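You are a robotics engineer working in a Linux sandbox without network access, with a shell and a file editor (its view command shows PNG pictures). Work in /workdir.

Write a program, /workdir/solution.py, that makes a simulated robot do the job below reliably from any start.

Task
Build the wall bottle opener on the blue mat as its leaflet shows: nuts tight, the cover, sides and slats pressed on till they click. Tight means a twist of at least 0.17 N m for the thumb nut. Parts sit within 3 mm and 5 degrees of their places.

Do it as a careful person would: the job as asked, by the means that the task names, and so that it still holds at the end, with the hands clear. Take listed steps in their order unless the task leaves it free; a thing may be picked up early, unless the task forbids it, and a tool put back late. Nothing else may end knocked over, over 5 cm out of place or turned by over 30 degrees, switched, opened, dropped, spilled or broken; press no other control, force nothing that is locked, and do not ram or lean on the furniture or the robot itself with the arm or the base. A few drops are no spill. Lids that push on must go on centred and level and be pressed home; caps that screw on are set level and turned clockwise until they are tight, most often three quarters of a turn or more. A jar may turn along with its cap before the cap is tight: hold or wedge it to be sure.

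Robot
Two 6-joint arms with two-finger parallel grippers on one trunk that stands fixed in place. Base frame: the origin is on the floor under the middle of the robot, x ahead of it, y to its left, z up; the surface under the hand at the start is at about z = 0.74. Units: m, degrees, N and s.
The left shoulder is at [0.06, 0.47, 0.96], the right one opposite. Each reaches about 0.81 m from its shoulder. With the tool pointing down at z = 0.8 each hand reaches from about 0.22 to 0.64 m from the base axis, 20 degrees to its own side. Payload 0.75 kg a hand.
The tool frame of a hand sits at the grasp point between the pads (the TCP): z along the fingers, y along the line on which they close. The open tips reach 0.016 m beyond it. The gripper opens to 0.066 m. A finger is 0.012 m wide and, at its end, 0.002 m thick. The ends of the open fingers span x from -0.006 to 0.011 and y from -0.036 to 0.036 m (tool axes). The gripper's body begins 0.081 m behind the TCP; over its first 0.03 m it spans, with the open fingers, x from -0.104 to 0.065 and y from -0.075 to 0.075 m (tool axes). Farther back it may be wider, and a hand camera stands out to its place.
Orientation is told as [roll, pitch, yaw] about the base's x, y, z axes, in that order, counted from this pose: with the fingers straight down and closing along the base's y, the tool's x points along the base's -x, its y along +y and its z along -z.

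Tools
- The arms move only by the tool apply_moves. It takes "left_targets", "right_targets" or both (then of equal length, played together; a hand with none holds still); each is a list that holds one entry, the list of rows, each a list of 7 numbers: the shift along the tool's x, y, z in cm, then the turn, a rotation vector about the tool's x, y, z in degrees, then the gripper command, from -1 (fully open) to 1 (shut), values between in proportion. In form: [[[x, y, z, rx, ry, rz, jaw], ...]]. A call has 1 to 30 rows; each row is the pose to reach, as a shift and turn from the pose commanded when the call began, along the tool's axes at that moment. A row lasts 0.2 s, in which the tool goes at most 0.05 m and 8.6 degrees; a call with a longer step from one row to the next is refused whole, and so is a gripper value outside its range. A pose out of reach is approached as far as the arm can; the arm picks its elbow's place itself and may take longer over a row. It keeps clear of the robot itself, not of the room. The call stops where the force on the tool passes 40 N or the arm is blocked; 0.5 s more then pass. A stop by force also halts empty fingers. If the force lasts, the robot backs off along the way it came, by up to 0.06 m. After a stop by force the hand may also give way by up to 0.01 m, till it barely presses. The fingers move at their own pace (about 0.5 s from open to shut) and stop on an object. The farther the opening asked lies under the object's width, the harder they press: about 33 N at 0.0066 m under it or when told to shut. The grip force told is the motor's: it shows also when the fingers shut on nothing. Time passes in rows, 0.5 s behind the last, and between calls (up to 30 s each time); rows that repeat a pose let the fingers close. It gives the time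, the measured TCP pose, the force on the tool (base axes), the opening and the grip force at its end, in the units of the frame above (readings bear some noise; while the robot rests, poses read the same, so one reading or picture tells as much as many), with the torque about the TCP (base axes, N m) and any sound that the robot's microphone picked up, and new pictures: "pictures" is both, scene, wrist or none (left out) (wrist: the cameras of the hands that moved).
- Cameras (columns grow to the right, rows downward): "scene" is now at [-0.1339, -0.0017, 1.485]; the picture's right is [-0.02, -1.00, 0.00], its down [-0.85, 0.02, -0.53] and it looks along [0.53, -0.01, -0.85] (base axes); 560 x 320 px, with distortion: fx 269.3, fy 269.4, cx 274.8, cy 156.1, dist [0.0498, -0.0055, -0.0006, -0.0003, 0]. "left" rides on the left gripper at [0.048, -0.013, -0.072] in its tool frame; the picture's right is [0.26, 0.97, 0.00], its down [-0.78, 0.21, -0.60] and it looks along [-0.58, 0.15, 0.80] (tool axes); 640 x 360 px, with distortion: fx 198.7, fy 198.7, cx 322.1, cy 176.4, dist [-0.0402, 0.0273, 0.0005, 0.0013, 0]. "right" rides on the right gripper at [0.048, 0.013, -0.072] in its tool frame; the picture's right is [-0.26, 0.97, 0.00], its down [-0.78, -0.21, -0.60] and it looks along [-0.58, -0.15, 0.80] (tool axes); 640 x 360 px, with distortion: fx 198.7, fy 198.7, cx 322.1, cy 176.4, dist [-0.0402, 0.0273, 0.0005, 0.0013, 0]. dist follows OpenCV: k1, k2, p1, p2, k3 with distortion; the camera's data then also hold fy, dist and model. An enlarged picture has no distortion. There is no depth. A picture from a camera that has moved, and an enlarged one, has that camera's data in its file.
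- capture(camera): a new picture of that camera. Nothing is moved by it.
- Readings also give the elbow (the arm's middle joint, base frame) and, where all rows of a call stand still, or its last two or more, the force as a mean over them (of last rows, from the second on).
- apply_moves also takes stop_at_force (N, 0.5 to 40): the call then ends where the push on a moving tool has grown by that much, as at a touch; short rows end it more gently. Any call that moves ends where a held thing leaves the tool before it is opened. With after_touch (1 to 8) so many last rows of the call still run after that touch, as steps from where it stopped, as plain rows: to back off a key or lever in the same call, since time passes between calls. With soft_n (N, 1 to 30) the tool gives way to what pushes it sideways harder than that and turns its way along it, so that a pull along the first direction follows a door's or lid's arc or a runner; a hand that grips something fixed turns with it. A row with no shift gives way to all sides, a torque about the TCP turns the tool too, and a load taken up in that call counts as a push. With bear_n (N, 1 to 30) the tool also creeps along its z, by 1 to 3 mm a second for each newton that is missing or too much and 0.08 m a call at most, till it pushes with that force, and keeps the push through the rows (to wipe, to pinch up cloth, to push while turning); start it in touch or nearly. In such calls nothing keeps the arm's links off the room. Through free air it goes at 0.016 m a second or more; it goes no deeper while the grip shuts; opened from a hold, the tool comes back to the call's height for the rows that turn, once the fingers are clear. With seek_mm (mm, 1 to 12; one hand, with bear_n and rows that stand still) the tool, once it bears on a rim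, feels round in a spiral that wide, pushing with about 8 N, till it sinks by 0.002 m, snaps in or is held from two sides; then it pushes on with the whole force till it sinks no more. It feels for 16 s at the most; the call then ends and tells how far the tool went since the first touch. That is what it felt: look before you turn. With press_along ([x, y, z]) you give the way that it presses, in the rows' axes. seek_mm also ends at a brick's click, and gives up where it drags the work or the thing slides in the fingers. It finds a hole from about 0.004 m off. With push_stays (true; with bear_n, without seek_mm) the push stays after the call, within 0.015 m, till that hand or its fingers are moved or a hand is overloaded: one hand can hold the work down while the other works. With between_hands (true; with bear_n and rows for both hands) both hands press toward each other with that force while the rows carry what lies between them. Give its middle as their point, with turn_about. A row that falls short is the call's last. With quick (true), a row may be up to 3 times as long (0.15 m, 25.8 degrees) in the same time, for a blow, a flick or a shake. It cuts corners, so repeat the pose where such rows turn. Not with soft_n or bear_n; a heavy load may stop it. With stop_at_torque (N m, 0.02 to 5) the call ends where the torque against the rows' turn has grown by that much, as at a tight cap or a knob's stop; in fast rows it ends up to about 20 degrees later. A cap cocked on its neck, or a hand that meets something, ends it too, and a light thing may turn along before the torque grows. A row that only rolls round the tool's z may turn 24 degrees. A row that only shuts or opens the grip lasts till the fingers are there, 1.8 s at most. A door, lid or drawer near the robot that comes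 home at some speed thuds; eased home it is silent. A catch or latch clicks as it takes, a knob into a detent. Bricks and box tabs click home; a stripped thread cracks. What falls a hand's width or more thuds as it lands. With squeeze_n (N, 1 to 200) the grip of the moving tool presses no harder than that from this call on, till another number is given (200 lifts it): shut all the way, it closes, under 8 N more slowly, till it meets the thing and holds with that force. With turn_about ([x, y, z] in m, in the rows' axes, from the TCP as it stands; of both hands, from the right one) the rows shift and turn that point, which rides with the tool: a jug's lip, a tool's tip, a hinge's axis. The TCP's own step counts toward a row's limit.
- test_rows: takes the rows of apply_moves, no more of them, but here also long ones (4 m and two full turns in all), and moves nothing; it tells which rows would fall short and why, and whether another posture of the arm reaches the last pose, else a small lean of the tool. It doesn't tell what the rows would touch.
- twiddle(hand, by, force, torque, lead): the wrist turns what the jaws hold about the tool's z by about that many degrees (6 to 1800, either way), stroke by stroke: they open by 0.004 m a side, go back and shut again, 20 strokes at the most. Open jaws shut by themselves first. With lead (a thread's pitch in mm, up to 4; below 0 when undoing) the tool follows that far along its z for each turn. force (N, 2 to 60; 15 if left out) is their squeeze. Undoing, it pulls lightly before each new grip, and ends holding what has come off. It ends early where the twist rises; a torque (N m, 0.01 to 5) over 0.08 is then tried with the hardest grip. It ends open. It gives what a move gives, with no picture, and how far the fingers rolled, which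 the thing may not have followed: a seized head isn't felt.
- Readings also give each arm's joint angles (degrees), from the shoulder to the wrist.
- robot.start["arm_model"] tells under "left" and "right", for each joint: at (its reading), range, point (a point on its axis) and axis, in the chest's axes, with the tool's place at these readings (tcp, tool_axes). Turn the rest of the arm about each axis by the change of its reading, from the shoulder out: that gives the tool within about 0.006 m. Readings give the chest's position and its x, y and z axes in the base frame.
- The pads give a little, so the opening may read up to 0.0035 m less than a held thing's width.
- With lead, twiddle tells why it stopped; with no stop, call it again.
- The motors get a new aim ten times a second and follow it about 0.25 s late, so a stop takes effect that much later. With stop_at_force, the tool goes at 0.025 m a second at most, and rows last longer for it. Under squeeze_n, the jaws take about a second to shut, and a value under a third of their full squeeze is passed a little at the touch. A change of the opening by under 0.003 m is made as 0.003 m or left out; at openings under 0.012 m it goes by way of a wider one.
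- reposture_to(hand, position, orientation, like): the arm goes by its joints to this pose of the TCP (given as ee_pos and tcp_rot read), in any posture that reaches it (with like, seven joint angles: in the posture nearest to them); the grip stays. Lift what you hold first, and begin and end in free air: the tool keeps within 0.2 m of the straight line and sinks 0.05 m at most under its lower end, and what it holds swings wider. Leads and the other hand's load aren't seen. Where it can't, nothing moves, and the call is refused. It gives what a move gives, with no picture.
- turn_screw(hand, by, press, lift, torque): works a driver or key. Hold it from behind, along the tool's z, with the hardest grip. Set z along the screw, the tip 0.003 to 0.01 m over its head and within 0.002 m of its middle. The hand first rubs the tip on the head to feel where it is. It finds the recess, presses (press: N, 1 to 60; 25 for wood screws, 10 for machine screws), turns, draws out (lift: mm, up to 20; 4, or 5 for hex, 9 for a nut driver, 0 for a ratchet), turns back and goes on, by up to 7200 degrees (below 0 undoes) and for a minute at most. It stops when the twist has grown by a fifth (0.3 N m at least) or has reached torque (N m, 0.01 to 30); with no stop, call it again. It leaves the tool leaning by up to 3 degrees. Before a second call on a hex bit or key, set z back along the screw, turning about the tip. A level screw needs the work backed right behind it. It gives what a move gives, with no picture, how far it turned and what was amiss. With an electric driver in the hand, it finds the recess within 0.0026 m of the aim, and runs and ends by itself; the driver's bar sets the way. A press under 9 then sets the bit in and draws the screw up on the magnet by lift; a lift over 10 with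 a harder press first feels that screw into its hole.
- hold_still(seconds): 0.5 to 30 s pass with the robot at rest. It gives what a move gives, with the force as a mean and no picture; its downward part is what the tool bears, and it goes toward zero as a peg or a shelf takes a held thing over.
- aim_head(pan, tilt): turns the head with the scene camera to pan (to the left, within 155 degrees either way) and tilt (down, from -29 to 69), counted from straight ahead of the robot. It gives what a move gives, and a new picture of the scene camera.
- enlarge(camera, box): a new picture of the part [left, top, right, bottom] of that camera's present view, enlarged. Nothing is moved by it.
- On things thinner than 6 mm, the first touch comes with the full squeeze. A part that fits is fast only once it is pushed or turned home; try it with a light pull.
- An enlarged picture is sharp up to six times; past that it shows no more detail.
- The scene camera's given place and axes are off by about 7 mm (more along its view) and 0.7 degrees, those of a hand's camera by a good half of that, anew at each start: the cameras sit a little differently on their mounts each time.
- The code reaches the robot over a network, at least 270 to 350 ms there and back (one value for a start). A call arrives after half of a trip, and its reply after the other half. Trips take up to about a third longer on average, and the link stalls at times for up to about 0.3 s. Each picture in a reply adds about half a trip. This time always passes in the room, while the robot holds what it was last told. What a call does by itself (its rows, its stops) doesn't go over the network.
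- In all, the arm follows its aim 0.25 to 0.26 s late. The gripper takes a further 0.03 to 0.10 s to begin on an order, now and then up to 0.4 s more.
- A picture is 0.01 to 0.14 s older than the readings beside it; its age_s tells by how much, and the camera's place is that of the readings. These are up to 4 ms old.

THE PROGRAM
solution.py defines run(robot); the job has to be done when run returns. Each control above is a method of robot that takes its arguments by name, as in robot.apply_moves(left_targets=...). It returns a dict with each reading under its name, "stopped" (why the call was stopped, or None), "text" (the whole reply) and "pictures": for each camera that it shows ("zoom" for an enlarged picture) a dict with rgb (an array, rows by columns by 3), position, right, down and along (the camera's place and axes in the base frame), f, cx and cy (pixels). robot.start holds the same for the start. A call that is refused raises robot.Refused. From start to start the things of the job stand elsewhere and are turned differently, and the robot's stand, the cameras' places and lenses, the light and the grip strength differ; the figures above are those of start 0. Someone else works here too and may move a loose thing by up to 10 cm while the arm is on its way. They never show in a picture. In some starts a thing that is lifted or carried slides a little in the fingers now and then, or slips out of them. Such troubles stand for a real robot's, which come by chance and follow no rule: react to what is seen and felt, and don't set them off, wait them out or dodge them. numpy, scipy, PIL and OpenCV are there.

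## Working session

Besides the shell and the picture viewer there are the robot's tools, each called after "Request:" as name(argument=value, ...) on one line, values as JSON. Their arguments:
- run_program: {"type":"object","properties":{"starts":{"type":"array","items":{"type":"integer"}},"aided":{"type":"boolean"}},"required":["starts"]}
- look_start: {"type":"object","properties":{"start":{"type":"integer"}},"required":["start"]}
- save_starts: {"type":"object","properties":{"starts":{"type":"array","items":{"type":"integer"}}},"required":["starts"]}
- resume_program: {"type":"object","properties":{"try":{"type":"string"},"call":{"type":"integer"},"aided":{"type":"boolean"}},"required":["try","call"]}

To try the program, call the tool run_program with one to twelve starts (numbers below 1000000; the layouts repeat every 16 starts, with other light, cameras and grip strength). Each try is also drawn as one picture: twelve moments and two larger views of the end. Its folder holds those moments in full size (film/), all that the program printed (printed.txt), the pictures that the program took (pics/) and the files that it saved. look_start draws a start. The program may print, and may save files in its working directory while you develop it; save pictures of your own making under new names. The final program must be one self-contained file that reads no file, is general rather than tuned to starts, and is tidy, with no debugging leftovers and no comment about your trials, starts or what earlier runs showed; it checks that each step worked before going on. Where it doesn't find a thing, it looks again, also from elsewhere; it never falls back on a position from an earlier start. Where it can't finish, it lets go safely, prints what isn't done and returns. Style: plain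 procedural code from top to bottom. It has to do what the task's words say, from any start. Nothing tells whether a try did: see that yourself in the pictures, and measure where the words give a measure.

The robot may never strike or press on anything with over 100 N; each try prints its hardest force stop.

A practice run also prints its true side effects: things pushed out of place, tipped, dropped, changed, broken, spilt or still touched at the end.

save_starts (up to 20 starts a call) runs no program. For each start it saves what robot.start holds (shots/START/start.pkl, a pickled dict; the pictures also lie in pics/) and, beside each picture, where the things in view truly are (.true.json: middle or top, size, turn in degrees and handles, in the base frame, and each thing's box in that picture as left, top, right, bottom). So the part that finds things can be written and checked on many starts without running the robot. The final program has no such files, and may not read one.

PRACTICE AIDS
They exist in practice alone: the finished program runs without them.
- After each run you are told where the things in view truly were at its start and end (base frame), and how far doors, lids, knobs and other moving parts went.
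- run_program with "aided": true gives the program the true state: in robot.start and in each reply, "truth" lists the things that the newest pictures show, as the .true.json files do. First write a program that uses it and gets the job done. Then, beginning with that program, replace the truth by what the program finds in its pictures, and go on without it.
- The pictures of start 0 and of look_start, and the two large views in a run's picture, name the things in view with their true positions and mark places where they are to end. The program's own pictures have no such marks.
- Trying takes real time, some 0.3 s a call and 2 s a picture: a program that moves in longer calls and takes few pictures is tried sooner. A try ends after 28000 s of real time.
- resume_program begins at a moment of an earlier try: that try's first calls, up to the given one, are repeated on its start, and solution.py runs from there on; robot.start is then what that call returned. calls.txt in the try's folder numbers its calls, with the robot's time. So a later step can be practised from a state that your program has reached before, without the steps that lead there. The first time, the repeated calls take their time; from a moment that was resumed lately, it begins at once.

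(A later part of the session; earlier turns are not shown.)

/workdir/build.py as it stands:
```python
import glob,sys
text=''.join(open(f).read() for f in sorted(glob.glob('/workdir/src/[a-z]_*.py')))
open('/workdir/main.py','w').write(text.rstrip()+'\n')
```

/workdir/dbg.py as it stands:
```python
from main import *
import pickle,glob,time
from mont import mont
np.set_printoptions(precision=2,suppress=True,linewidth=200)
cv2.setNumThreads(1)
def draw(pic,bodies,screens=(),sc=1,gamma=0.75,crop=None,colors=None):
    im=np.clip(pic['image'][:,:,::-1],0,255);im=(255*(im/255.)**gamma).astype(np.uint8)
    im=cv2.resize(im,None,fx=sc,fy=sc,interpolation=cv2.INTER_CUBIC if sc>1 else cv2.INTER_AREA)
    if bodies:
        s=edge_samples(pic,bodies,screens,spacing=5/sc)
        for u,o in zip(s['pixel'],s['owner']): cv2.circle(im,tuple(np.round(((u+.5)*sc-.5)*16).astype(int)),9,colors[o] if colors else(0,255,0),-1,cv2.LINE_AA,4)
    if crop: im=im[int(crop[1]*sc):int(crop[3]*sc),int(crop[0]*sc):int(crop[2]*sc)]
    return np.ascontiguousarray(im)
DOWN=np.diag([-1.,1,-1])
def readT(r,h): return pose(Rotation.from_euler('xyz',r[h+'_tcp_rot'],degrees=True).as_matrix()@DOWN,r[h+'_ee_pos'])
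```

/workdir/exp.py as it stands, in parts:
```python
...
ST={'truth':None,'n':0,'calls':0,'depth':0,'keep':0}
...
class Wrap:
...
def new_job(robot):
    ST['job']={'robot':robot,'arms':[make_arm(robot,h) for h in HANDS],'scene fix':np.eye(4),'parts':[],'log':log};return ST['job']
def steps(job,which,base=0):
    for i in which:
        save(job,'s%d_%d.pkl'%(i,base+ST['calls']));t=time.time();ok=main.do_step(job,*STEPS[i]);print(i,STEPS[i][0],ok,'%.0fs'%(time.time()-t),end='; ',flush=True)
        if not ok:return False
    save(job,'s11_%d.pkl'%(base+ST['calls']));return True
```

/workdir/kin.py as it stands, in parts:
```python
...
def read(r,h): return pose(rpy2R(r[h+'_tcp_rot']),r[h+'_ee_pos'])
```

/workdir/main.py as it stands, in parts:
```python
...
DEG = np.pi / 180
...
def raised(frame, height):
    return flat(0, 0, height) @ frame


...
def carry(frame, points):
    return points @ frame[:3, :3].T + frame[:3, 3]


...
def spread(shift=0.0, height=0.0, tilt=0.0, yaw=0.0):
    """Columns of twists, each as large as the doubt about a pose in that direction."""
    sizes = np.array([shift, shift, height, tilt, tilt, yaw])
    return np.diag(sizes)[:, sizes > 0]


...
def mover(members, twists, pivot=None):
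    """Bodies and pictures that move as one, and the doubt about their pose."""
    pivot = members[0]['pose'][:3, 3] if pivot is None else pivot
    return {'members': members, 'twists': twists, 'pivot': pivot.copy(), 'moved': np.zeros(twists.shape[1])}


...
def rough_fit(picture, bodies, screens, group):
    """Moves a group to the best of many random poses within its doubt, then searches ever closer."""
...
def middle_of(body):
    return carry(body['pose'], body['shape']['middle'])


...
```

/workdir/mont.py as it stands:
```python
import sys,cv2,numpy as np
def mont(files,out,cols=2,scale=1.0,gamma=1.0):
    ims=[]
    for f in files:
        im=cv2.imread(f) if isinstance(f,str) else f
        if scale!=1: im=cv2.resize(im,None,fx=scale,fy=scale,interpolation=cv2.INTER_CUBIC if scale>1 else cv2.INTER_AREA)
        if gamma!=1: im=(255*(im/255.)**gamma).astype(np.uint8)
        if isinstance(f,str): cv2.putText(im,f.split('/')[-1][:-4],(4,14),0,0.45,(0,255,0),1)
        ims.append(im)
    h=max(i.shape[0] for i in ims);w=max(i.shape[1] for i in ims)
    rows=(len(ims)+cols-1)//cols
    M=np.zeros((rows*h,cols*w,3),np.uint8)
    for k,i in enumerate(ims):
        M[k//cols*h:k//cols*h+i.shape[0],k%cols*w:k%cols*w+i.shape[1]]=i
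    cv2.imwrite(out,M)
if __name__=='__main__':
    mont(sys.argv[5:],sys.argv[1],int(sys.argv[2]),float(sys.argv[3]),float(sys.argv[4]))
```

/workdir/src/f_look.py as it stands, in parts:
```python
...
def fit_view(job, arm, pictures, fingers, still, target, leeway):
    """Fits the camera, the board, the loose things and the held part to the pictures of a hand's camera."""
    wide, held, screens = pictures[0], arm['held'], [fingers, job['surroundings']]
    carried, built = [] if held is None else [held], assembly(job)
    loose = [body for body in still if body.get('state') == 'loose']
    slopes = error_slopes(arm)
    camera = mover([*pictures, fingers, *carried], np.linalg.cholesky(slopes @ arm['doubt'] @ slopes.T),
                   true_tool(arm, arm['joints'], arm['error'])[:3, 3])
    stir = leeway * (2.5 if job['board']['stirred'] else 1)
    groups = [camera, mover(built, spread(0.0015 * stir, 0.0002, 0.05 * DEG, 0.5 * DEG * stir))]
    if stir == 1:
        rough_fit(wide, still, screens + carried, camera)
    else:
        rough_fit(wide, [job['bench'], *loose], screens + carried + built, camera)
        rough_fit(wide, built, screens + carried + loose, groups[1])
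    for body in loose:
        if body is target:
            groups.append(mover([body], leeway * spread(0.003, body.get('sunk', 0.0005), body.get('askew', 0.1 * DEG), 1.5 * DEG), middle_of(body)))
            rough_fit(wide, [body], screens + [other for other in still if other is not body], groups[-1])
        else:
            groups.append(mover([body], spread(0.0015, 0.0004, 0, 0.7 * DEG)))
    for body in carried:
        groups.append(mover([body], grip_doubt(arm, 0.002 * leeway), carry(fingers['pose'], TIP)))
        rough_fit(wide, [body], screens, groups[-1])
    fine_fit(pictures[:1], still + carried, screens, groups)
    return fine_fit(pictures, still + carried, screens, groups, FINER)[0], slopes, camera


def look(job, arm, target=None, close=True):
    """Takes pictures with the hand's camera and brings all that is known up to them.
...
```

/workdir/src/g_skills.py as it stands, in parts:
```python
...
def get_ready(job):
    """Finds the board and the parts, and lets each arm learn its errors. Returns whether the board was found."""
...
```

```bash
cd /workdir; cat src/g_skills.py src/h_run.py exp.py
```

```text
# ---------------------------------------------------------------- getting about and keeping track

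HOMES = {'left': pose(DOWN, (0.25, 0.42, 1.05)), 'right': pose(DOWN, (0.25, -0.42, 1.05))}
KINDS = ('side', 'side', 'bottom', 'plinth', 'opener', 'slat', 'slat', 'cover', 'nut', 'nut', 'slug')
# Views for a hand's camera: the fingertips' place from the mat's middle, turn and lean. These are the
# left hand's; the right hand's are their mirror images.
FIRST_VIEWS = [((-0.14, 0.1, 0.17), 0, 0), ((-0.12, 0.08, 0.1), -50, 25), ((-0.1, 0.05, 0.09), -100, 30)]
MORE_VIEWS = [((-0.2, 0.05, 0.13), -90, 25), ((-0.03, 0.12, 0.12), 0, 30), ((-0.04, 0.16, 0.14), 40, 30), ((-0.2, 0.16, 0.15), 20, 0)]


def travel_to(job, arm, joints):
    path = plan_way(arm, joints, things(job))
    if path is None and joint_margin(joints_for(arm, raised(grip_pose(arm), 0.03))) > 0:
        move(arm, raised(grip_pose(arm), 0.03))
        path = plan_way(arm, joints, things(job))
    return path is not None and not follow(arm, path)['stopped']


def go_home(job, arm):
    home = joints_at(arm['hand'], HOMES[arm['hand']])
    return np.abs(arm['joints'] - home).max() < 4 * DEG or travel_to(job, arm, home)


def travel(job, arm, goal):
    """Takes the fingers to a pose in free air, after the other arm has made room."""
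    return all(go_home(job, other) for other in job['arms'] if other is not arm) and travel_to(job, arm, joints_for(arm, goal))


def go_to_view(job, arm, view):
    (x, y, z), turn, lean = view
    side = 1 if arm['hand'] == 'left' else -1
    goal = hand_pose(carry(job['bench']['pose'], np.array([x, y * side, z])), turn * side * DEG, lean * DEG)
    return joint_margin(joints_for(arm, goal)) > 0 and travel(job, arm, goal)


def missing(job):
    kinds = list(KINDS)
    for part in job['parts']:
        kinds.remove(part['kind'])
    return kinds


def find_missing(job, picture, screens=(), fallen=False):
    """Looks for each part whose place isn't known; for one that may have fallen, also on its side."""
    for kind in missing(job):
        angles = (0, *TIPPED.get(kind, ())) if fallen else (0,)
        found = [search(job, picture, kind, [*things(job), *screens], angle) for angle in angles]
        part = max(filter(None, found), key=lambda body: body['merit'], default=None)
        if part is not None:
            job['parts'].append(dict(part, state='loose', askew=(3 if fallen else 0.1) * DEG))


def look_round(job, views, fallen=False):
    """Looks for the missing parts with the hands' cameras."""
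    for arm, view in itertools.product(job['arms'], views):
        if missing(job) and go_to_view(job, arm, view):
            picture = look(job, arm)
            if picture is not None:
                find_missing(job, picture, [fingers_of(arm)], fallen)


def survey(job, lost=None):
    """Checks from above that all is where it was, and finds anew what isn't, first of all the lost part."""
    job['parts'] = [part for part in job['parts'] if part is not lost]
    for arm in job['arms']:
        go_home(job, arm)
    picture = overview(job, carry(job['bench']['pose'], grid(*AREA, 0.04).reshape(-1, 3)))
    board, built = job['board'], assembly(job)
    before = board['pose']
    for leeway in (0.004, 0.015, 0.05):
        group = mover(built, spread(leeway, 0, 0, 4 * leeway))
        rough_fit(picture, built, things(job, *built), group)
        fine_fit([picture], built, things(job, *built), [group])
        if sits_well(board):
            break
        for body in built[::-1]:
            body['pose'] = before @ invert(board['pose']) @ body['pose']
    board['stirred'] = True
    for part in [part for part in job['parts'] if part['state'] == 'loose']:
        trial = dict(part)
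        fine_fit([picture], [trial], things(job, part), [mover([trial], spread(0.002, 0.0005, 0, DEG))])
        if trial['seen'] > 12 and merit_of(job, picture, trial, things(job, part)) < 0.3:
            job['parts'] = [other for other in job['parts'] if other is not part]
    find_missing(job, picture, fallen=True)
    look_round(job, FIRST_VIEWS + MORE_VIEWS, fallen=True)


def get_ready(job):
    """Finds the board and the parts, and lets each arm learn its errors. Returns whether the board was found."""
    for arm in job['arms']:
        reposture(arm, joints_at(arm['hand'], HOMES[arm['hand']]))
    for pan, tilt in ((3, 50), (-6, 56), (10, 44)):
        job['robot'].aim_head(pan=pan, tilt=tilt)
        picture = overview(job, np.array([(x, y, TABLE) for x in (0.23, 0.74) for y in (-0.34, 0.44)]))
        given = picture['pose']
        if find_bench(job, picture):
            break
    else:
        return False
    job['scene fix'] = picture['pose'] @ invert(given)
    job['board'].update(stirred=False, start=job['board']['pose'])
    find_missing(job, picture)
    for arm, view in itertools.product(job['arms'], FIRST_VIEWS):
        if go_to_view(job, arm, view):
            if view is FIRST_VIEWS[0]:
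                measure_fingers(arm)
            picture = look(job, arm)
            if picture is not None:
                find_missing(job, picture, [fingers_of(arm)])
    look_round(job, MORE_VIEWS)
    return True


# ---------------------------------------------------------------- picking up and putting down

def squared(grip, kind):
    """The part's pose in the tool's frame once the fingers have squared it and drawn it to their middle."""
    axes = grip[:3, :3]
    faces = np.cross(axes[:, 2], np.cross((0, 1, 0), axes[:, 2])) if kind in ROUND else axes[:, np.abs(axes[1]).argmax()]
    turn = rotation(np.cross(faces * np.sign(faces[1]), (0, 1, 0)))
    grip = pose(turn, TIP - turn @ TIP) @ grip
    return pose(place=(0, -grip[1, 3], 0)) @ grip


def holds(arm, width):
    return width - 0.0045 < arm['gap'] < width + 0.002


def let_go(arm):
    """Opens the fingers and lifts them clear."""
    set_opening(arm, min(FULL_OPENING, arm['gap'] + 0.01))
    arm['held'] = None
    move(arm, raised(grip_pose(arm), HOVER))


def take_hold(job, plan):
    """Looks at a thing from close by, and shuts the fingers on it. Returns whether they hold it."""
    arm, body = plan['arm'], plan['part']
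    arm['opening'] = open_for(plan['width'])
    if not travel(job, arm, raised(body['pose'] @ plan['grasp'], HOVER)) or look(job, arm, body, body is not job['board']) is None:
        return False
    goal = body['pose'] @ plan['grasp']
    for _ in range(3):
        move(arm, raised(goal, 0.012))
        move(arm, goal, 0.003)
        off = difference(goal, grip_pose(arm))
        if size(off[:2]) < 0.0025 and abs(off[2]) < 0.002:
            break
    if size(off[:3]) < 0.005:
        set_opening(arm, 0)
        if holds(arm, plan['width']):
            return True
        set_opening(arm, open_for(plan['width']))
    move(arm, raised(goal, HOVER))
    return False


def pick_up(job, plan):
    arm, part = plan['arm'], plan['part']
    if not take_hold(job, plan):
        return False
    part.update(state='held', grip=squared(invert(grip_pose(arm)) @ part['pose'], part['kind']), width=plan['width'])
    arm['held'] = part
    move(arm, raised(grip_pose(arm), HOVER))
    return holds(arm, plan['width'])


def carry_over(job, arm, goal, frame):
    """Carries the held part to just over its goal, which is given in the frame of the board or the bench."""
    part = arm['held']
    return (travel(job, arm, raised(frame['pose'] @ goal, HOVER + 0.005) @ invert(part['grip']))
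            and holds(arm, part['width']) and any(look(job, arm) is not None for _ in range(2)))


def put_down(job, arm, rest):
    """Sets the held part down at a free place. Returns whether it is seen there afterwards."""
    part, bench = arm['held'], job['bench']
    if not carry_over(job, arm, invert(bench['pose']) @ rest, bench):
        return False
    move(arm, raised(rest, 0.01) @ invert(part['grip']))
    move(arm, rest @ invert(part['grip']), 0.002)
    if (grip_pose(arm) @ part['grip'])[2, 3] > rest[2, 3] + 0.0015:
        bear(arm, rest @ invert(part['grip']), 2)
    part.update(state='loose', pose=rest, askew=0.5 * DEG)
    let_go(arm)
    return look(job, arm, part) is not None


def slide_board(job, plan):
    arm, board = plan['arm'], job['board']
    if not take_hold(job, plan):
        return False
    grasp = invert(board['pose']) @ grip_pose(arm)
    start, goal = grip_pose(arm), plan['goal'] @ grasp
    for _ in range(2):
        for frame in between(start, goal, 0.02):
            bear(arm, frame, 1)
        start, goal = goal, pose(place=np.clip((plan['goal'] @ grasp - grip_pose(arm))[:3, 3], -0.006, 0.006) * (1, 1, 0)) @ goal
    reached = grip_pose(arm) @ invert(grasp)
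    reached = flat(*reached[:2, 3], board['pose'][2, 3], yaw_of(reached))
    for body in assembly(job)[::-1]:
        body['pose'] = reached @ invert(board['pose']) @ body['pose']
    board['stirred'] = True
    ease(arm)
    let_go(arm)
    return look(job, arm) is not None


def ease(arm):
    """Takes the load off an arm that is in touch."""
    return follow(arm, np.linspace(arm['target'], arm['joints'], 4)[1:], free=False)


# ---------------------------------------------------------------- fitting the parts

# The height over its place at which a part meets its studs, ring, groove or pegs.
ENTRY = {'plinth': 0.029, 'opener': 0.019, 'nut': 0.014, 'slug': 0.008, 'cover': 0.008, 'bottom': 0.008, 'side': 0.008, 'slat': 0.0085}
CLICKING = ('cover', 'side', 'slat')
HALF_TONGUE = {'bottom': 0.036, 'side': 0.03}
TOUCH = 4


def held_at(job, part, offset):
    """The fingers' pose at which the held part has this pose in the frame of its place."""
    return job['board']['pose'] @ part['place'] @ offset @ invert(part['grip'])


def held_offset(job, arm):
    return invert(job['board']['pose'] @ arm['held']['place']) @ grip_pose(arm) @ arm['held']['grip']


def feel_for(job, arm, spots, point=np.zeros(3), tilt=np.eye(3)):
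    """Leads a point of the held part over these spots of its mouth, in light touch, till it sinks in."""
    part = arm['held']
    entry, trim = ENTRY[part['kind']], np.zeros(2)

    def with_point_at(spot, height):
        return held_at(job, part, pose(tilt, np.r_[spot, height] + point - tilt @ point))
    move(arm, with_point_at(spots[0], entry + 0.007))
    if look(job, arm) is None:
        return False
    move(arm, with_point_at(spots[0], entry), 0.002)
    job['board']['stirred'] = True
    for spot in spots:
        for _ in range(3):
            bear(arm, with_point_at(spot + trim, entry), TOUCH, 3)
            place = carry(held_offset(job, arm), point) - point
            if place[2] < entry - 0.0025:
                return True
            miss = spot - place[:2]
            if size(miss) < 0.0008:
                break
            trim = np.clip(trim + np.clip(0.7 * miss, -0.0012, 0.0012), -0.004, 0.004)
    return False


def lower_onto(job, arm):
    """Puts the held part over its studs, ring or pegs and lowers it. Returns whether it went in."""
    part = arm['held']
    turns = np.arange(7) * 1.05
    spots = np.vstack([(0, 0), 0.0014 * np.column_stack([np.cos(turns), np.sin(turns)])])
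    if not feel_for(job, arm, spots):
        return False
    drop = 0.006 if part['kind'] == 'nut' else DROP.get(part['kind'], 0)
    height = held_offset(job, arm)[2, 3]
    for level in np.append(np.arange(height, drop + 0.005, -0.006), drop + 0.004):
        bear(arm, held_at(job, part, flat(0, 0, level)), 2.5)
    return look(job, arm) is not None and held_offset(job, arm)[2, 3] < min(drop + 0.005, ENTRY[part['kind']] - 0.002)


def hook_into(job, arm):
    """Puts one end of the held panel into its groove, draws it up to the groove's end and levels it.

    Returns whether both ends went in.
    """
    part = arm['held']
    end = 1 if carry(invert(part['grip']), TIP)[0] > 0 else -1
    corners = np.outer((end, -end), (HALF_TONGUE[part['kind']], 0, 0))
    outward = 1 if part['place'][:2, 1] @ part['place'][:2, 3] * (part['kind'] == 'side') + 1e-9 > 0 else -1
    spots = np.array([(-3 * end, y * outward) for y in (2, 0.8, 0, -0.8, -1.5, 0, 1.5, 2.5, 0, -2.5)]) * MM
    if not feel_for(job, arm, spots, corners[0], about(1, 4.5 * DEG * end)):
        return False
    for _ in range(3):
        if look(job, arm) is None:
            return False
        low, high = carry(held_offset(job, arm), corners) - corners
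        if max(low[2], high[2]) < 0.0065:
            return True
        if low[2] > 0.0065:
            return False
        job['board']['stirred'] = True
        slope = np.arcsin((high[2] - low[2]) / size(corners[0] * 2))
        for share in (1, 1, 0.6, 0.2, -0.3):
            tilt = about(1, share * slope * end)
            spot = np.array([0.0025 * end, 0, 0.005])
            bear(arm, held_at(job, part, pose(tilt, spot + corners[0] - tilt @ corners[0])), TOUCH - 1, 3)
    return False


def push_home(arm, goal):
    """Pushes down ever harder till something clicks, and eases off. Returns whether it clicked."""
    for force in (8, 13, 18, 23, 28, 32):
        reply = bear(arm, goal, force, 5)
        if reply.get('heard') or reply['stopped']:
            break
    ease(arm)
    return 'snap' in str(reply.get('heard'))


def screw_tight(job, nut):
    """Turns a nut down its stud, stroke by stroke, till the twist rises. Returns whether it did."""
    stroke = plan_stroke(job, nut)
    if stroke is None:
        return False
    arm, grips = stroke
    arm['opening'] = STROKE_OPENING
    if not travel(job, arm, raised(grips[0], HOVER)) or look(job, arm) is None:
        return False
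    centre = carry(job['board']['pose'] @ nut['place'], UP * 0.0165)
    grips = pose(place=centre - carry(grips[0], TIP)) @ grips
    twists, tight = [], 0
    move(arm, grips[0])
    for _ in range(400 // (len(grips) - 1)):
        set_opening(arm, 0)
        if not holds(arm, GRASPS['nut'][2] * MM):
            break
        path = joints_for(arm, grips)
        arm['target'] = arm['joints']
        twists.append([follow(arm, piece, free=False)[arm['hand'] + '_moment'][2] for piece in np.split(path[1:], len(path) // 3)])
        rise = twists[-1] - np.median(twists[:-1], axis=0) if len(twists) > 3 else np.zeros(1)
        job['log'](np.round(twists[-1], 2), np.round(rise, 2), arm['gap'])
        tight += (rise > 0.19).sum()
        if tight >= 2:
            break
        set_opening(arm, STROKE_OPENING)
        follow(arm, path[-2::-1])
    job['board']['stirred'] = True
    let_go(arm)
    return tight >= 2


def in_place(job, arm, part, lift=0.0):
    """Looks whether a part that was let go sits at its place, or up to the lift over it."""
    place = part['place']
    part.update(state='loose', askew=1.5 * DEG, pose=job['board']['pose'] @ raised(place, lift / 2))
    job['board']['stirred'] = True
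    part['sunk'] = 0.0015 + lift / 2
    if look(job, arm, part) is None:
        return False
    off = difference(job['board']['pose'] @ place, part['pose'])
    job['log']('in place', off * np.r_[[1e3] * 3, [57.3] * 3])
    if size(off[:2]) > 0.0025 or off[2] > 0.0018 + lift or size(off[3:5 if part['kind'] in ROUND else 6]) > 4 * DEG:
        return False
    part.update(state='set', pose=job['board']['pose'] @ place)
    return True


def fit_part(job, plan):
    """Fits the held part. Returns whether it is seen at its place afterwards."""
    arm, part, board = plan['arm'], plan['part'], job['board']
    kind = part['kind']
    if not carry_over(job, arm, part['place'], board):
        return False
    for _ in range(4):
        entered = hook_into(job, arm) if kind in SLOTTED else lower_onto(job, arm)
        if entered or not holds(arm, part['width']):
            break
        ease(arm)
        move(arm, raised(grip_pose(arm), 0.02))
        look(job, arm)
    if not entered:
        return False
    if kind in CLICKING:
        part['clicked'] = push_home(arm, raised(grip_pose(arm), -0.003))
    else:
        ease(arm)
    let_go(arm)
    return in_place(job, arm, part, 0.007 * (kind == 'nut'))


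# ---------------------------------------------------------------- the job

# The leaflet's steps: the part, and its place on the board (mm and degrees).
STEPS = [(kind, flat(u * MM, v * MM, z * MM, yaw * DEG)) for kind, u, v, z, yaw in (
    ('plinth', -90, 0, 20, 0), ('opener', -90, 0, 30, 0), ('nut', -135, 0, 35, 0), ('nut', -45, 0, 35, 0),
    ('slug', 16, 0, 20, 0), ('cover', 16, 0, 20, 0), ('bottom', 147.15, 0, 12, 90),
    ('side', 108, 43, 12, 0), ('side', 108, -43, 12, 0), ('slat', 137, 0, 64.5, 0), ('slat', 79, 0, 64.5, 0))]


def do_step(job, kind, place):
    for _ in range(8):
        plan = plan_step(job, kind, place)
        job['log']('PLAN', kind, plan and (plan['move'], plan['arm']['hand'], round(plan['cost'], 1), round(-np.arcsin(plan['grasp'][2, 0]) / DEG), np.round(carry(plan['grasp'], TIP) * 1e3)))
        if plan is None:
            return False
        arm, part = plan['arm'], plan['part']
        if plan['move'] == 'slide':
            if not slide_board(job, plan):
                survey(job)
            continue
        part['place'] = invert(job['board']['pose']) @ plan['goal']
        if not pick_up(job, plan):
            worked = False
        elif plan['move'] == 'rest':
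            worked = put_down(job, arm, plan['goal'])
        else:
            worked = fit_part(job, plan)
            if worked:
                return screw_tight(job, part) and in_place(job, arm, part) if kind == 'nut' else True
        if not worked:
            job['log']('FAILED', kind, arm['gap'])
            return False
    return False


def run(robot):
    job = {'robot': robot, 'arms': [make_arm(robot, hand) for hand in HANDS], 'scene fix': np.eye(4), 'parts': []}
    if not get_ready(job):
        return
    for kind, place in STEPS:
        if not do_step(job, kind, place):
            return
"""development harness: logs, truth comparison, overlays, checkpoints"""
import sys,os; sys.path.insert(0,'/workdir')
import main
from main import *
from dbg import draw
from col import NAMES
import pickle,time,json,functools
cv2.setNumThreads(1)
np.set_printoptions(precision=1,suppress=True,linewidth=200)
ST={'truth':None,'n':0,'calls':0,'depth':0,'keep':0}
U=np.r_[[1e3]*3,[57.3]*3]
def tbodies(tr): return [{'kind':NAMES[t['name']],'c':np.array(t['centre']),'yaw':t['yaw'],'tilt':t['tilt']} for t in tr if t['name'] in NAMES]
def log(*a):
    with np.printoptions(precision=2):print(' '*ST['depth']+'#%d'%ST['calls'],*a,file=ST['f'],flush=True)
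class Wrap:
    def __init__(s,r): s.r=r;s.start=r.start;s.Refused=r.Refused;s.log=open('replies.txt','w');ST['f']=open('log.txt','w')
    def __getattr__(s,n):
        f=getattr(s.r,n)
        def g(**k):
            r=f(**k);ST['calls']+=1
            if 'clock' in r:ST['last']=r
            if r.get('truth'):ST['truth']=r['truth']
            if r.get('heard') or r.get('stopped') or any('reach' in x for x in r):log('!!',r.get('heard'),r.get('stopped'),[x for x in r if 'reach' in x])
            s.log.write('#%d %s %s\n%s\n'%(ST['calls'],n,{a:b for a,b in k.items() if 'targets' not in a},r['text'].split('truth')[0][:1500]));s.log.flush()
            return r
        return g
def rel(job,body):
    T=tbodies(ST['truth'] or []);b=[t for t in T if t['kind']=='board'];c=[t for t in T if t['kind']==body['kind']]
    if not b or not c:return ''
    Bt=flat(*b[0]['c'][:2],TABLE+.002,b[0]['yaw']*DEG);Be=job['board']['pose']
    e=carry(invert(Be),middle_of(body));t=min(c,key=lambda t:size(carry(invert(Bt),t['c'])-e));tt=carry(invert(Bt),t['c'])
    return 'true %s err %s tilt %.0f/%.0f'%(np.round(tt*1e3),(e-tt)*1e3,np.degrees(np.arccos(min(1,body['pose'][2,2]))),t['tilt'])
_look=main.look
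def look(job,arm,target=None,close=True):
    r=_look(job,arm,target,close);pics,bodies,fitted,members,match,cam,n,good=job.pop('debug');ST['n']+=1
    F=[b for b in fitted if 'image' in b];S=[b for b in fitted if b.get('kind') in('fingers','surroundings')];B=[b for b in fitted if 'shape' in b and b['kind'] not in('fingers','surroundings')]
    cv2.imwrite('L%03d.jpg'%ST['n'],np.hstack([cv2.resize(draw(p,B,S),(640,360)) for p in F]))
    b=arm['held'] or target
    if ST['keep']:pickle.dump(dict(pics=[dict({k:p[k] for k in('pose','focal','centre','lens')},image=cv2.imencode('.png',p['image'].round().astype(np.uint8))[1]) for p in F],bodies=[{k:x.get(k) for k in('kind','pose','state')} for x in B],fingers=(S[0]['pose'],arm['gap']+.002*(arm['held'] is not None)),truth=ST['truth'],target=[i for i,x in enumerate(B) if b and x['kind']==b['kind'] and size(x['pose'][:3,3]-b['pose'][:3,3])<.002][:1]),open('L%03d.pkl'%ST['n'],'wb'))
    o='' if b is None else '%s %.2f/%d %s'%(b['kind'],b['match'],b['seen'],rel(job,b))
    if arm['held'] is not None and 'place' in b:
        d=difference(np.eye(4),held_offset(job,arm))*U
        if size(d[:3])<60:o+=' at %s'%np.round(d,1)
    log('L%d'%ST['n'],'ok' if r is not None else 'BAD','x%d m%.2f brd %.2f/%d cam %.1f/%.1f'%(n,match,job['board']['match'],job['board']['seen'],*[size(x) for x in((cam['twists']@cam['moved'])*U).reshape(2,3)]),o)
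    return r
main.look=look
def traced(name):
    f=getattr(main,name)
    def g(*a,**k):
        log(name,*[x for x in a if isinstance(x,str)]);ST['depth']+=1;r=f(*a,**k);ST['depth']-=1
        if r is False:log(name,'FALSE')
        return r
    setattr(main,name,g)
for n in'take_hold put_down slide_board lower_onto hook_into push_home screw_tight survey press_with_tips find_again finish put_back'.split():
    if hasattr(main,n):traced(n)
_bear=main.bear
def bear(arm,goal,force,*a,**k):
    r=_bear(arm,goal,force,*a,**k);job=ST['job'];p=arm['held']
    d=difference(np.eye(4),held_offset(job,arm)) if p is not None and 'place' in p else difference(goal,grip_pose(arm))
    log('  bear',force,np.round(d*U,1),r[arm['hand']+'_wrist_force']);return r
main.bear=bear
def save(job,name):
    j={k:v for k,v in job.items() if k not in('robot','debug','log')};j['arms']=[dict(a,robot=None) for a in job['arms']];pickle.dump(j,open(name,'wb'))
def load(robot,name):
    j=pickle.load(open(name,'rb'));j['robot']=robot;j['log']=log;ST['job']=j
    for a in j['arms']:a['robot']=robot
    for b in things(j)+j['parts']:
        if b['kind'] in SHAPES:b['shape']=SHAPES[b['kind']]
    j['surroundings']['shape']=SURROUNDINGS
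    return j
def new_job(robot):
    ST['job']={'robot':robot,'arms':[make_arm(robot,h) for h in HANDS],'scene fix':np.eye(4),'parts':[],'log':log};return ST['job']
def steps(job,which,base=0):
    for i in which:
        save(job,'s%d_%d.pkl'%(i,base+ST['calls']));t=time.time();ok=main.do_step(job,*STEPS[i]);print(i,STEPS[i][0],ok,'%.0fs'%(time.time()-t),end='; ',flush=True)
        if not ok:return False
    save(job,'s11_%d.pkl'%(base+ST['calls']));return True
```

```bash
cd /workdir; cat ld.py dbg.py t_dim.py; python3 -c "
import cv2,numpy as np
a=cv2.imread('runs/025_start0/L011.jpg');b=cv2.imread('runs/025_start3/L027.jpg');c=cv2.imread('runs/025_start3/L026.jpg')
cv2.imwrite('v/a.png',np.vstack([a,b,c]))"
```

```text
from dbg import *
def ld(f):
    d=pickle.load(open(f,'rb'))
    for p in d['pics']:p['image']=cv2.imdecode(p['image'],1).astype(np.float32)
    for b in d['bodies']:b['shape']=SHAPES[b['kind']]
    d['fing']={'kind':'fingers','shape':finger_shape(d['fingers'][1]),'pose':d['fingers'][0]}
    d['board']=[b for b in d['bodies'] if b['kind']=='board'][0];d['t']=d['bodies'][d['target'][0]] if d['target'] else None
    return d
import json
def raw(f):
    j=json.load(open(f[:-4]+'.json'));j=j.get('camera',j);j['rgb']=cv2.imread(f)[:,:,::-1];return picture_of(j)
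def over(run):
    fs=sorted(glob.glob(run+'/pics/*.png'));out=[]
    for f in fs[3:]:
        if 'zoom' in f:out.append(raw(f))
        elif out:break
    return joined(out)
from main import *
import pickle,glob,time
from mont import mont
np.set_printoptions(precision=2,suppress=True,linewidth=200)
cv2.setNumThreads(1)
def draw(pic,bodies,screens=(),sc=1,gamma=0.75,crop=None,colors=None):
    im=np.clip(pic['image'][:,:,::-1],0,255);im=(255*(im/255.)**gamma).astype(np.uint8)
    im=cv2.resize(im,None,fx=sc,fy=sc,interpolation=cv2.INTER_CUBIC if sc>1 else cv2.INTER_AREA)
    if bodies:
        s=edge_samples(pic,bodies,screens,spacing=5/sc)
        for u,o in zip(s['pixel'],s['owner']): cv2.circle(im,tuple(np.round(((u+.5)*sc-.5)*16).astype(int)),9,colors[o] if colors else(0,255,0),-1,cv2.LINE_AA,4)
    if crop: im=im[int(crop[1]*sc):int(crop[3]*sc),int(crop[0]*sc):int(crop[2]*sc)]
    return np.ascontiguousarray(im)
DOWN=np.diag([-1.,1,-1])
def readT(r,h): return pose(Rotation.from_euler('xyz',r[h+'_tcp_rot'],degrees=True).as_matrix()@DOWN,r[h+'_ee_pos'])
from ld import *
from exp import tbodies
def err(d):
    T=tbodies(d['truth']);b=[t for t in T if t['kind']=='board'][0];body=d['t']
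    Bt=flat(*b['c'][:2],TABLE+.002,b['yaw']*DEG);t=min([t for t in T if t['kind']==body['kind']],key=lambda t:size(t['c']-middle_of(body)))
    return (carry(invert(d['board']['pose']),middle_of(body))-carry(invert(Bt),t['c']))*1e3
if __name__=='__main__':
  for b in(0,.15,.25,.35):
    SHAPES['bottom']=make_shape(('box',-36+b,36-b,-4+b,4-b,b,49-b));E=[];M=[]
    for f in sorted(glob.glob('runs/023_start0/L*.pkl')):
        d=ld(f);t=d['t']
        for i in range(2):fine_fit(d['pics'],d['bodies'],[d['fing']],[mover([t],spread(.002,.002,DEG,DEG))],FINER)
        E.append(err(d));M.append(t['match'])
    print(b,np.mean(E,0),np.std(E,0),np.mean(M))
```

View /workdir/v/a.png

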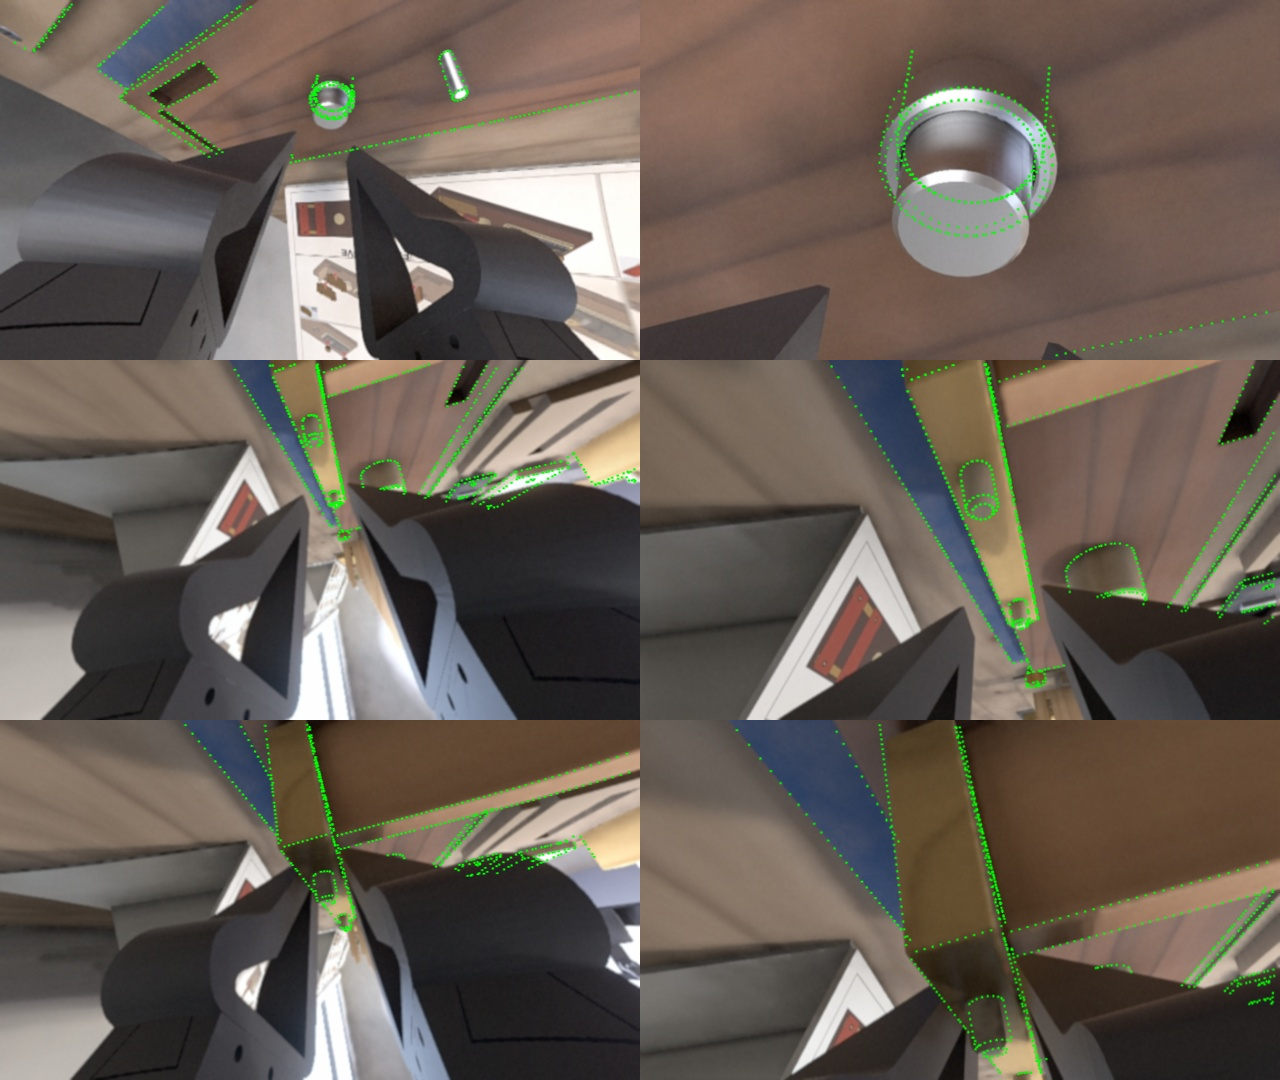

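```bash
cd /workdir; python3 - <<'E'
import re
p='src/f_look.py';s=open(p).read()
s=s.replace("""            groups.append(mover([body], leeway * spread(0.003, body.get('sunk', 0.0005), body.get('askew', 0.1 * DEG), 1.5 * DEG), middle_of(body)))
""","""            groups.append(mover([body], leeway * spread(0.003, 0.0005, body['askew'], 1.5 * DEG), middle_of(body)))
""")
s=s.replace("""    for body in carried:
        groups.append(mover([body], grip_doubt""","""    if target is not None and target.get('state') == 'set':
        groups.append(mover([target], spread(0.0004, target['lift'] / 2 + 0.001, DEG, 0.3 * DEG), middle_of(target)))
        if target['lift']:
            rough_fit(wide, [target], screens + [other for other in still if other is not target], groups[-1])
    for body in carried:
        groups.append(mover([body], grip_doubt""")
open(p,'w').write(s)
p='src/g_skills.py';s=open(p).read()
a=s.index('def in_place');b=s.index('def fit_part')
s=s[:a]+'''def height_over_place(job, arm, part, lift=0.0):
    """Looks how far the highest end of a part that was let go stands over its place; None if it isn't seen there."""
    place = job['board']['pose'] @ part['place']
    part.update(state='set', lift=lift, pose=raised(place, lift / 2))
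    job['board']['stirred'] = True
    seen = look(job, arm, part) is not None
    place, corners = job['board']['pose'] @ part['place'], part['shape']['corners']
    off, part['pose'] = carry(part['pose'], corners) - carry(place, corners), place
    job['log']('over place', off.max(0) * 1e3, off.min(0) * 1e3)
    return off[:, 2].max() if seen else None


def in_place(job, arm, part, lift=0.0):
    height = height_over_place(job, arm, part, lift)
    return height is not None and height < 0.002 + lift


'''+s[b:]
open(p,'w').write(s)
E
python3 build.py; cat > solution.py <<'E'
import sys; sys.path.insert(0,'/workdir')
from exp import *
def run(robot):
    job=new_job(Wrap(robot)); ST['keep']=1; get_ready(job); steps(job,[4,5,6,7,8,9,10,0,1,2,3])
E
```

```text
(no output)
```

Request:
run_program(starts=[0,3], aided=true)

```text
start 0: the program ran to its end; ended at 1137 s after 622 calls; force stops 0; side effects: none; picture: runs/026_start0/film.png
truly, at the start (base frame, m): back board middle [0.535, 0.04, 0.766], turned -90.0 degrees; pale plinth middle [0.32, 0.185, 0.757], turned -90.0 degrees; cast opener middle [0.394, 0.184, 0.762], turned -89.0 degrees; crate bottom middle [0.413, 0.04, 0.771], turned -90.0 degrees; magnet slug middle [0.259, 0.128, 0.75], turned -24.0 degrees; thumb nut middle [0.631, 0.213, 0.75], turned -102.0 degrees; crate side middle [0.313, 0.04, 0.777], turned -90.0 degrees; crate slat middle [0.358, -0.044, 0.757], turned -86.0 degrees; thumb nut middle [0.525, 0.255, 0.75], turned -102.0 degrees; crate side middle [0.363, 0.04, 0.777], turned -90.0 degrees; crate slat middle [0.36, -0.14, 0.757], turned -90.0 degrees; magnet cover middle [0.601, -0.193, 0.753], turned 38.0 degrees; end panel middle [0.505,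 0.305, 0.874], turned 0.0 degrees; end panel middle [0.505, 0.368, 0.874], turned 0.0 degrees; long divider middle [0.335, 0.408, 0.786], turned -90.0 degrees; short divider middle [0.505, 0.433, 0.781], turned 0.0 degrees
truly, at the end (base frame, m): back board middle [0.532, 0.022, 0.766], turned -96.0 degrees; pale plinth middle [0.541, 0.111, 0.767], turned 85.0 degrees; cast opener middle [0.541, 0.112, 0.782], turned -96.0 degrees; crate bottom middle [0.517, -0.124, 0.778], turned 174.0 degrees; thumb nut middle [0.545, 0.157, 0.787], turned -151.0 degrees; crate side middle [0.563, -0.089, 0.783], turned -96.0 degrees; crate slat middle [0.524, -0.056, 0.809], turned -96.0 degrees; thumb nut middle [0.525, 0.255, 0.75], turned -102.0 degrees; crate side middle [0.478, -0.081, 0.783], turned -96.0 degrees; crate slat middle [0.518, -0.114, 0.809], turned -96.0 degrees; magnet cover middle [0.53, 0.007, 0.775], turned 89.0 degrees; end panel middle [0.505, 0.305, 0.874], turned 0.0 degrees; end panel middle [0.505, 0.368, 0.874], turned 0.0 degrees; leaflet middle [0.779, 0.09, 0.873], turned -96.0 degrees; short divider middle [0.505, 0.433, 0.781], turned 0.0 degrees; long divider middle [0.335, 0.408, 0.786], turned -90.0 degrees
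4 slug True 64s; 5 cover True 70s; 6 bottom True 74s; 7 side True 119s; 8 side True 83s; 9 slat True 71s; 10 slat True 57s; 0 plinth True 174s; 1 opener True 83s; 2 nut False 777s;

start 3: the program ran to its end; ended at 362 s after 234 calls; force stops 0; side effects: op side0 is still touched; picture: runs/026_start3/film.png
truly, at the start (base frame, m): back board middle [0.535, 0.04, 0.766], turned -90.0 degrees; pale plinth middle [0.32, 0.185, 0.757], turned -90.0 degrees; cast opener middle [0.394, 0.166, 0.762], turned -85.0 degrees; crate bottom middle [0.413, 0.04, 0.771], turned -90.0 degrees; magnet slug middle [0.34, -0.203, 0.75], turned -97.0 degrees; thumb nut middle [0.479, 0.262, 0.75], turned -179.0 degrees; crate side middle [0.313, 0.04, 0.777], turned -90.0 degrees; crate slat middle [0.363, -0.057, 0.757], turned -93.0 degrees; thumb nut middle [0.59, 0.262, 0.75], turned -146.0 degrees; crate side middle [0.363, 0.04, 0.777], turned -90.0 degrees; crate slat middle [0.362, -0.138, 0.757], turned -90.0 degrees; magnet cover middle [0.482, -0.2, 0.753], turned 166.0 degrees; end panel middle [0.505, 0.304, 0.874], turned 0.0 degrees; end panel middle [0.505, 0.368, 0.874], turned 0.0 degrees; long divider middle [0.335, 0.407, 0.786], turned -90.0 degrees; short divider middle [0.505, 0.433, 0.781], turned 0.0 degrees
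truly, at the end (base frame, m): back board middle [0.528, 0.035, 0.766], turned -92.0 degrees; pale plinth middle [0.32, 0.185, 0.757], turned -90.0 degrees; cast opener middle [0.394, 0.166, 0.762], turned -85.0 degrees; crate bottom middle [0.525, -0.112, 0.778], turned 178.0 degrees; thumb nut middle [0.479, 0.262, 0.75], turned -179.0 degrees; crate side middle [0.482, -0.074, 0.813], turned -93.0 degrees; crate slat middle [0.363, -0.057, 0.757], turned -93.0 degrees; thumb nut middle [0.59, 0.262, 0.75], turned -146.0 degrees; crate side middle [0.568, -0.075, 0.783], turned -91.0 degrees; crate slat middle [0.362, -0.138, 0.757], turned -90.0 degrees; magnet cover middle [0.528, 0.019, 0.776], turned -116.0 degrees; long divider middle [0.335, 0.407, 0.786], turned -90.0 degrees; end panel middle [0.505, 0.368, 0.874], turned 0.0 degrees; end panel middle [0.505, 0.304, 0.874], turned 0.0 degrees; leaflet middle [0.772, 0.142, 0.873], turned -103.0 degrees; short divider middle [0.505, 0.433, 0.781], turned 0.0 degrees
4 slug True 64s; 5 cover True 85s; 6 bottom True 79s; 7 side True 85s; 8 side False 181s;
```

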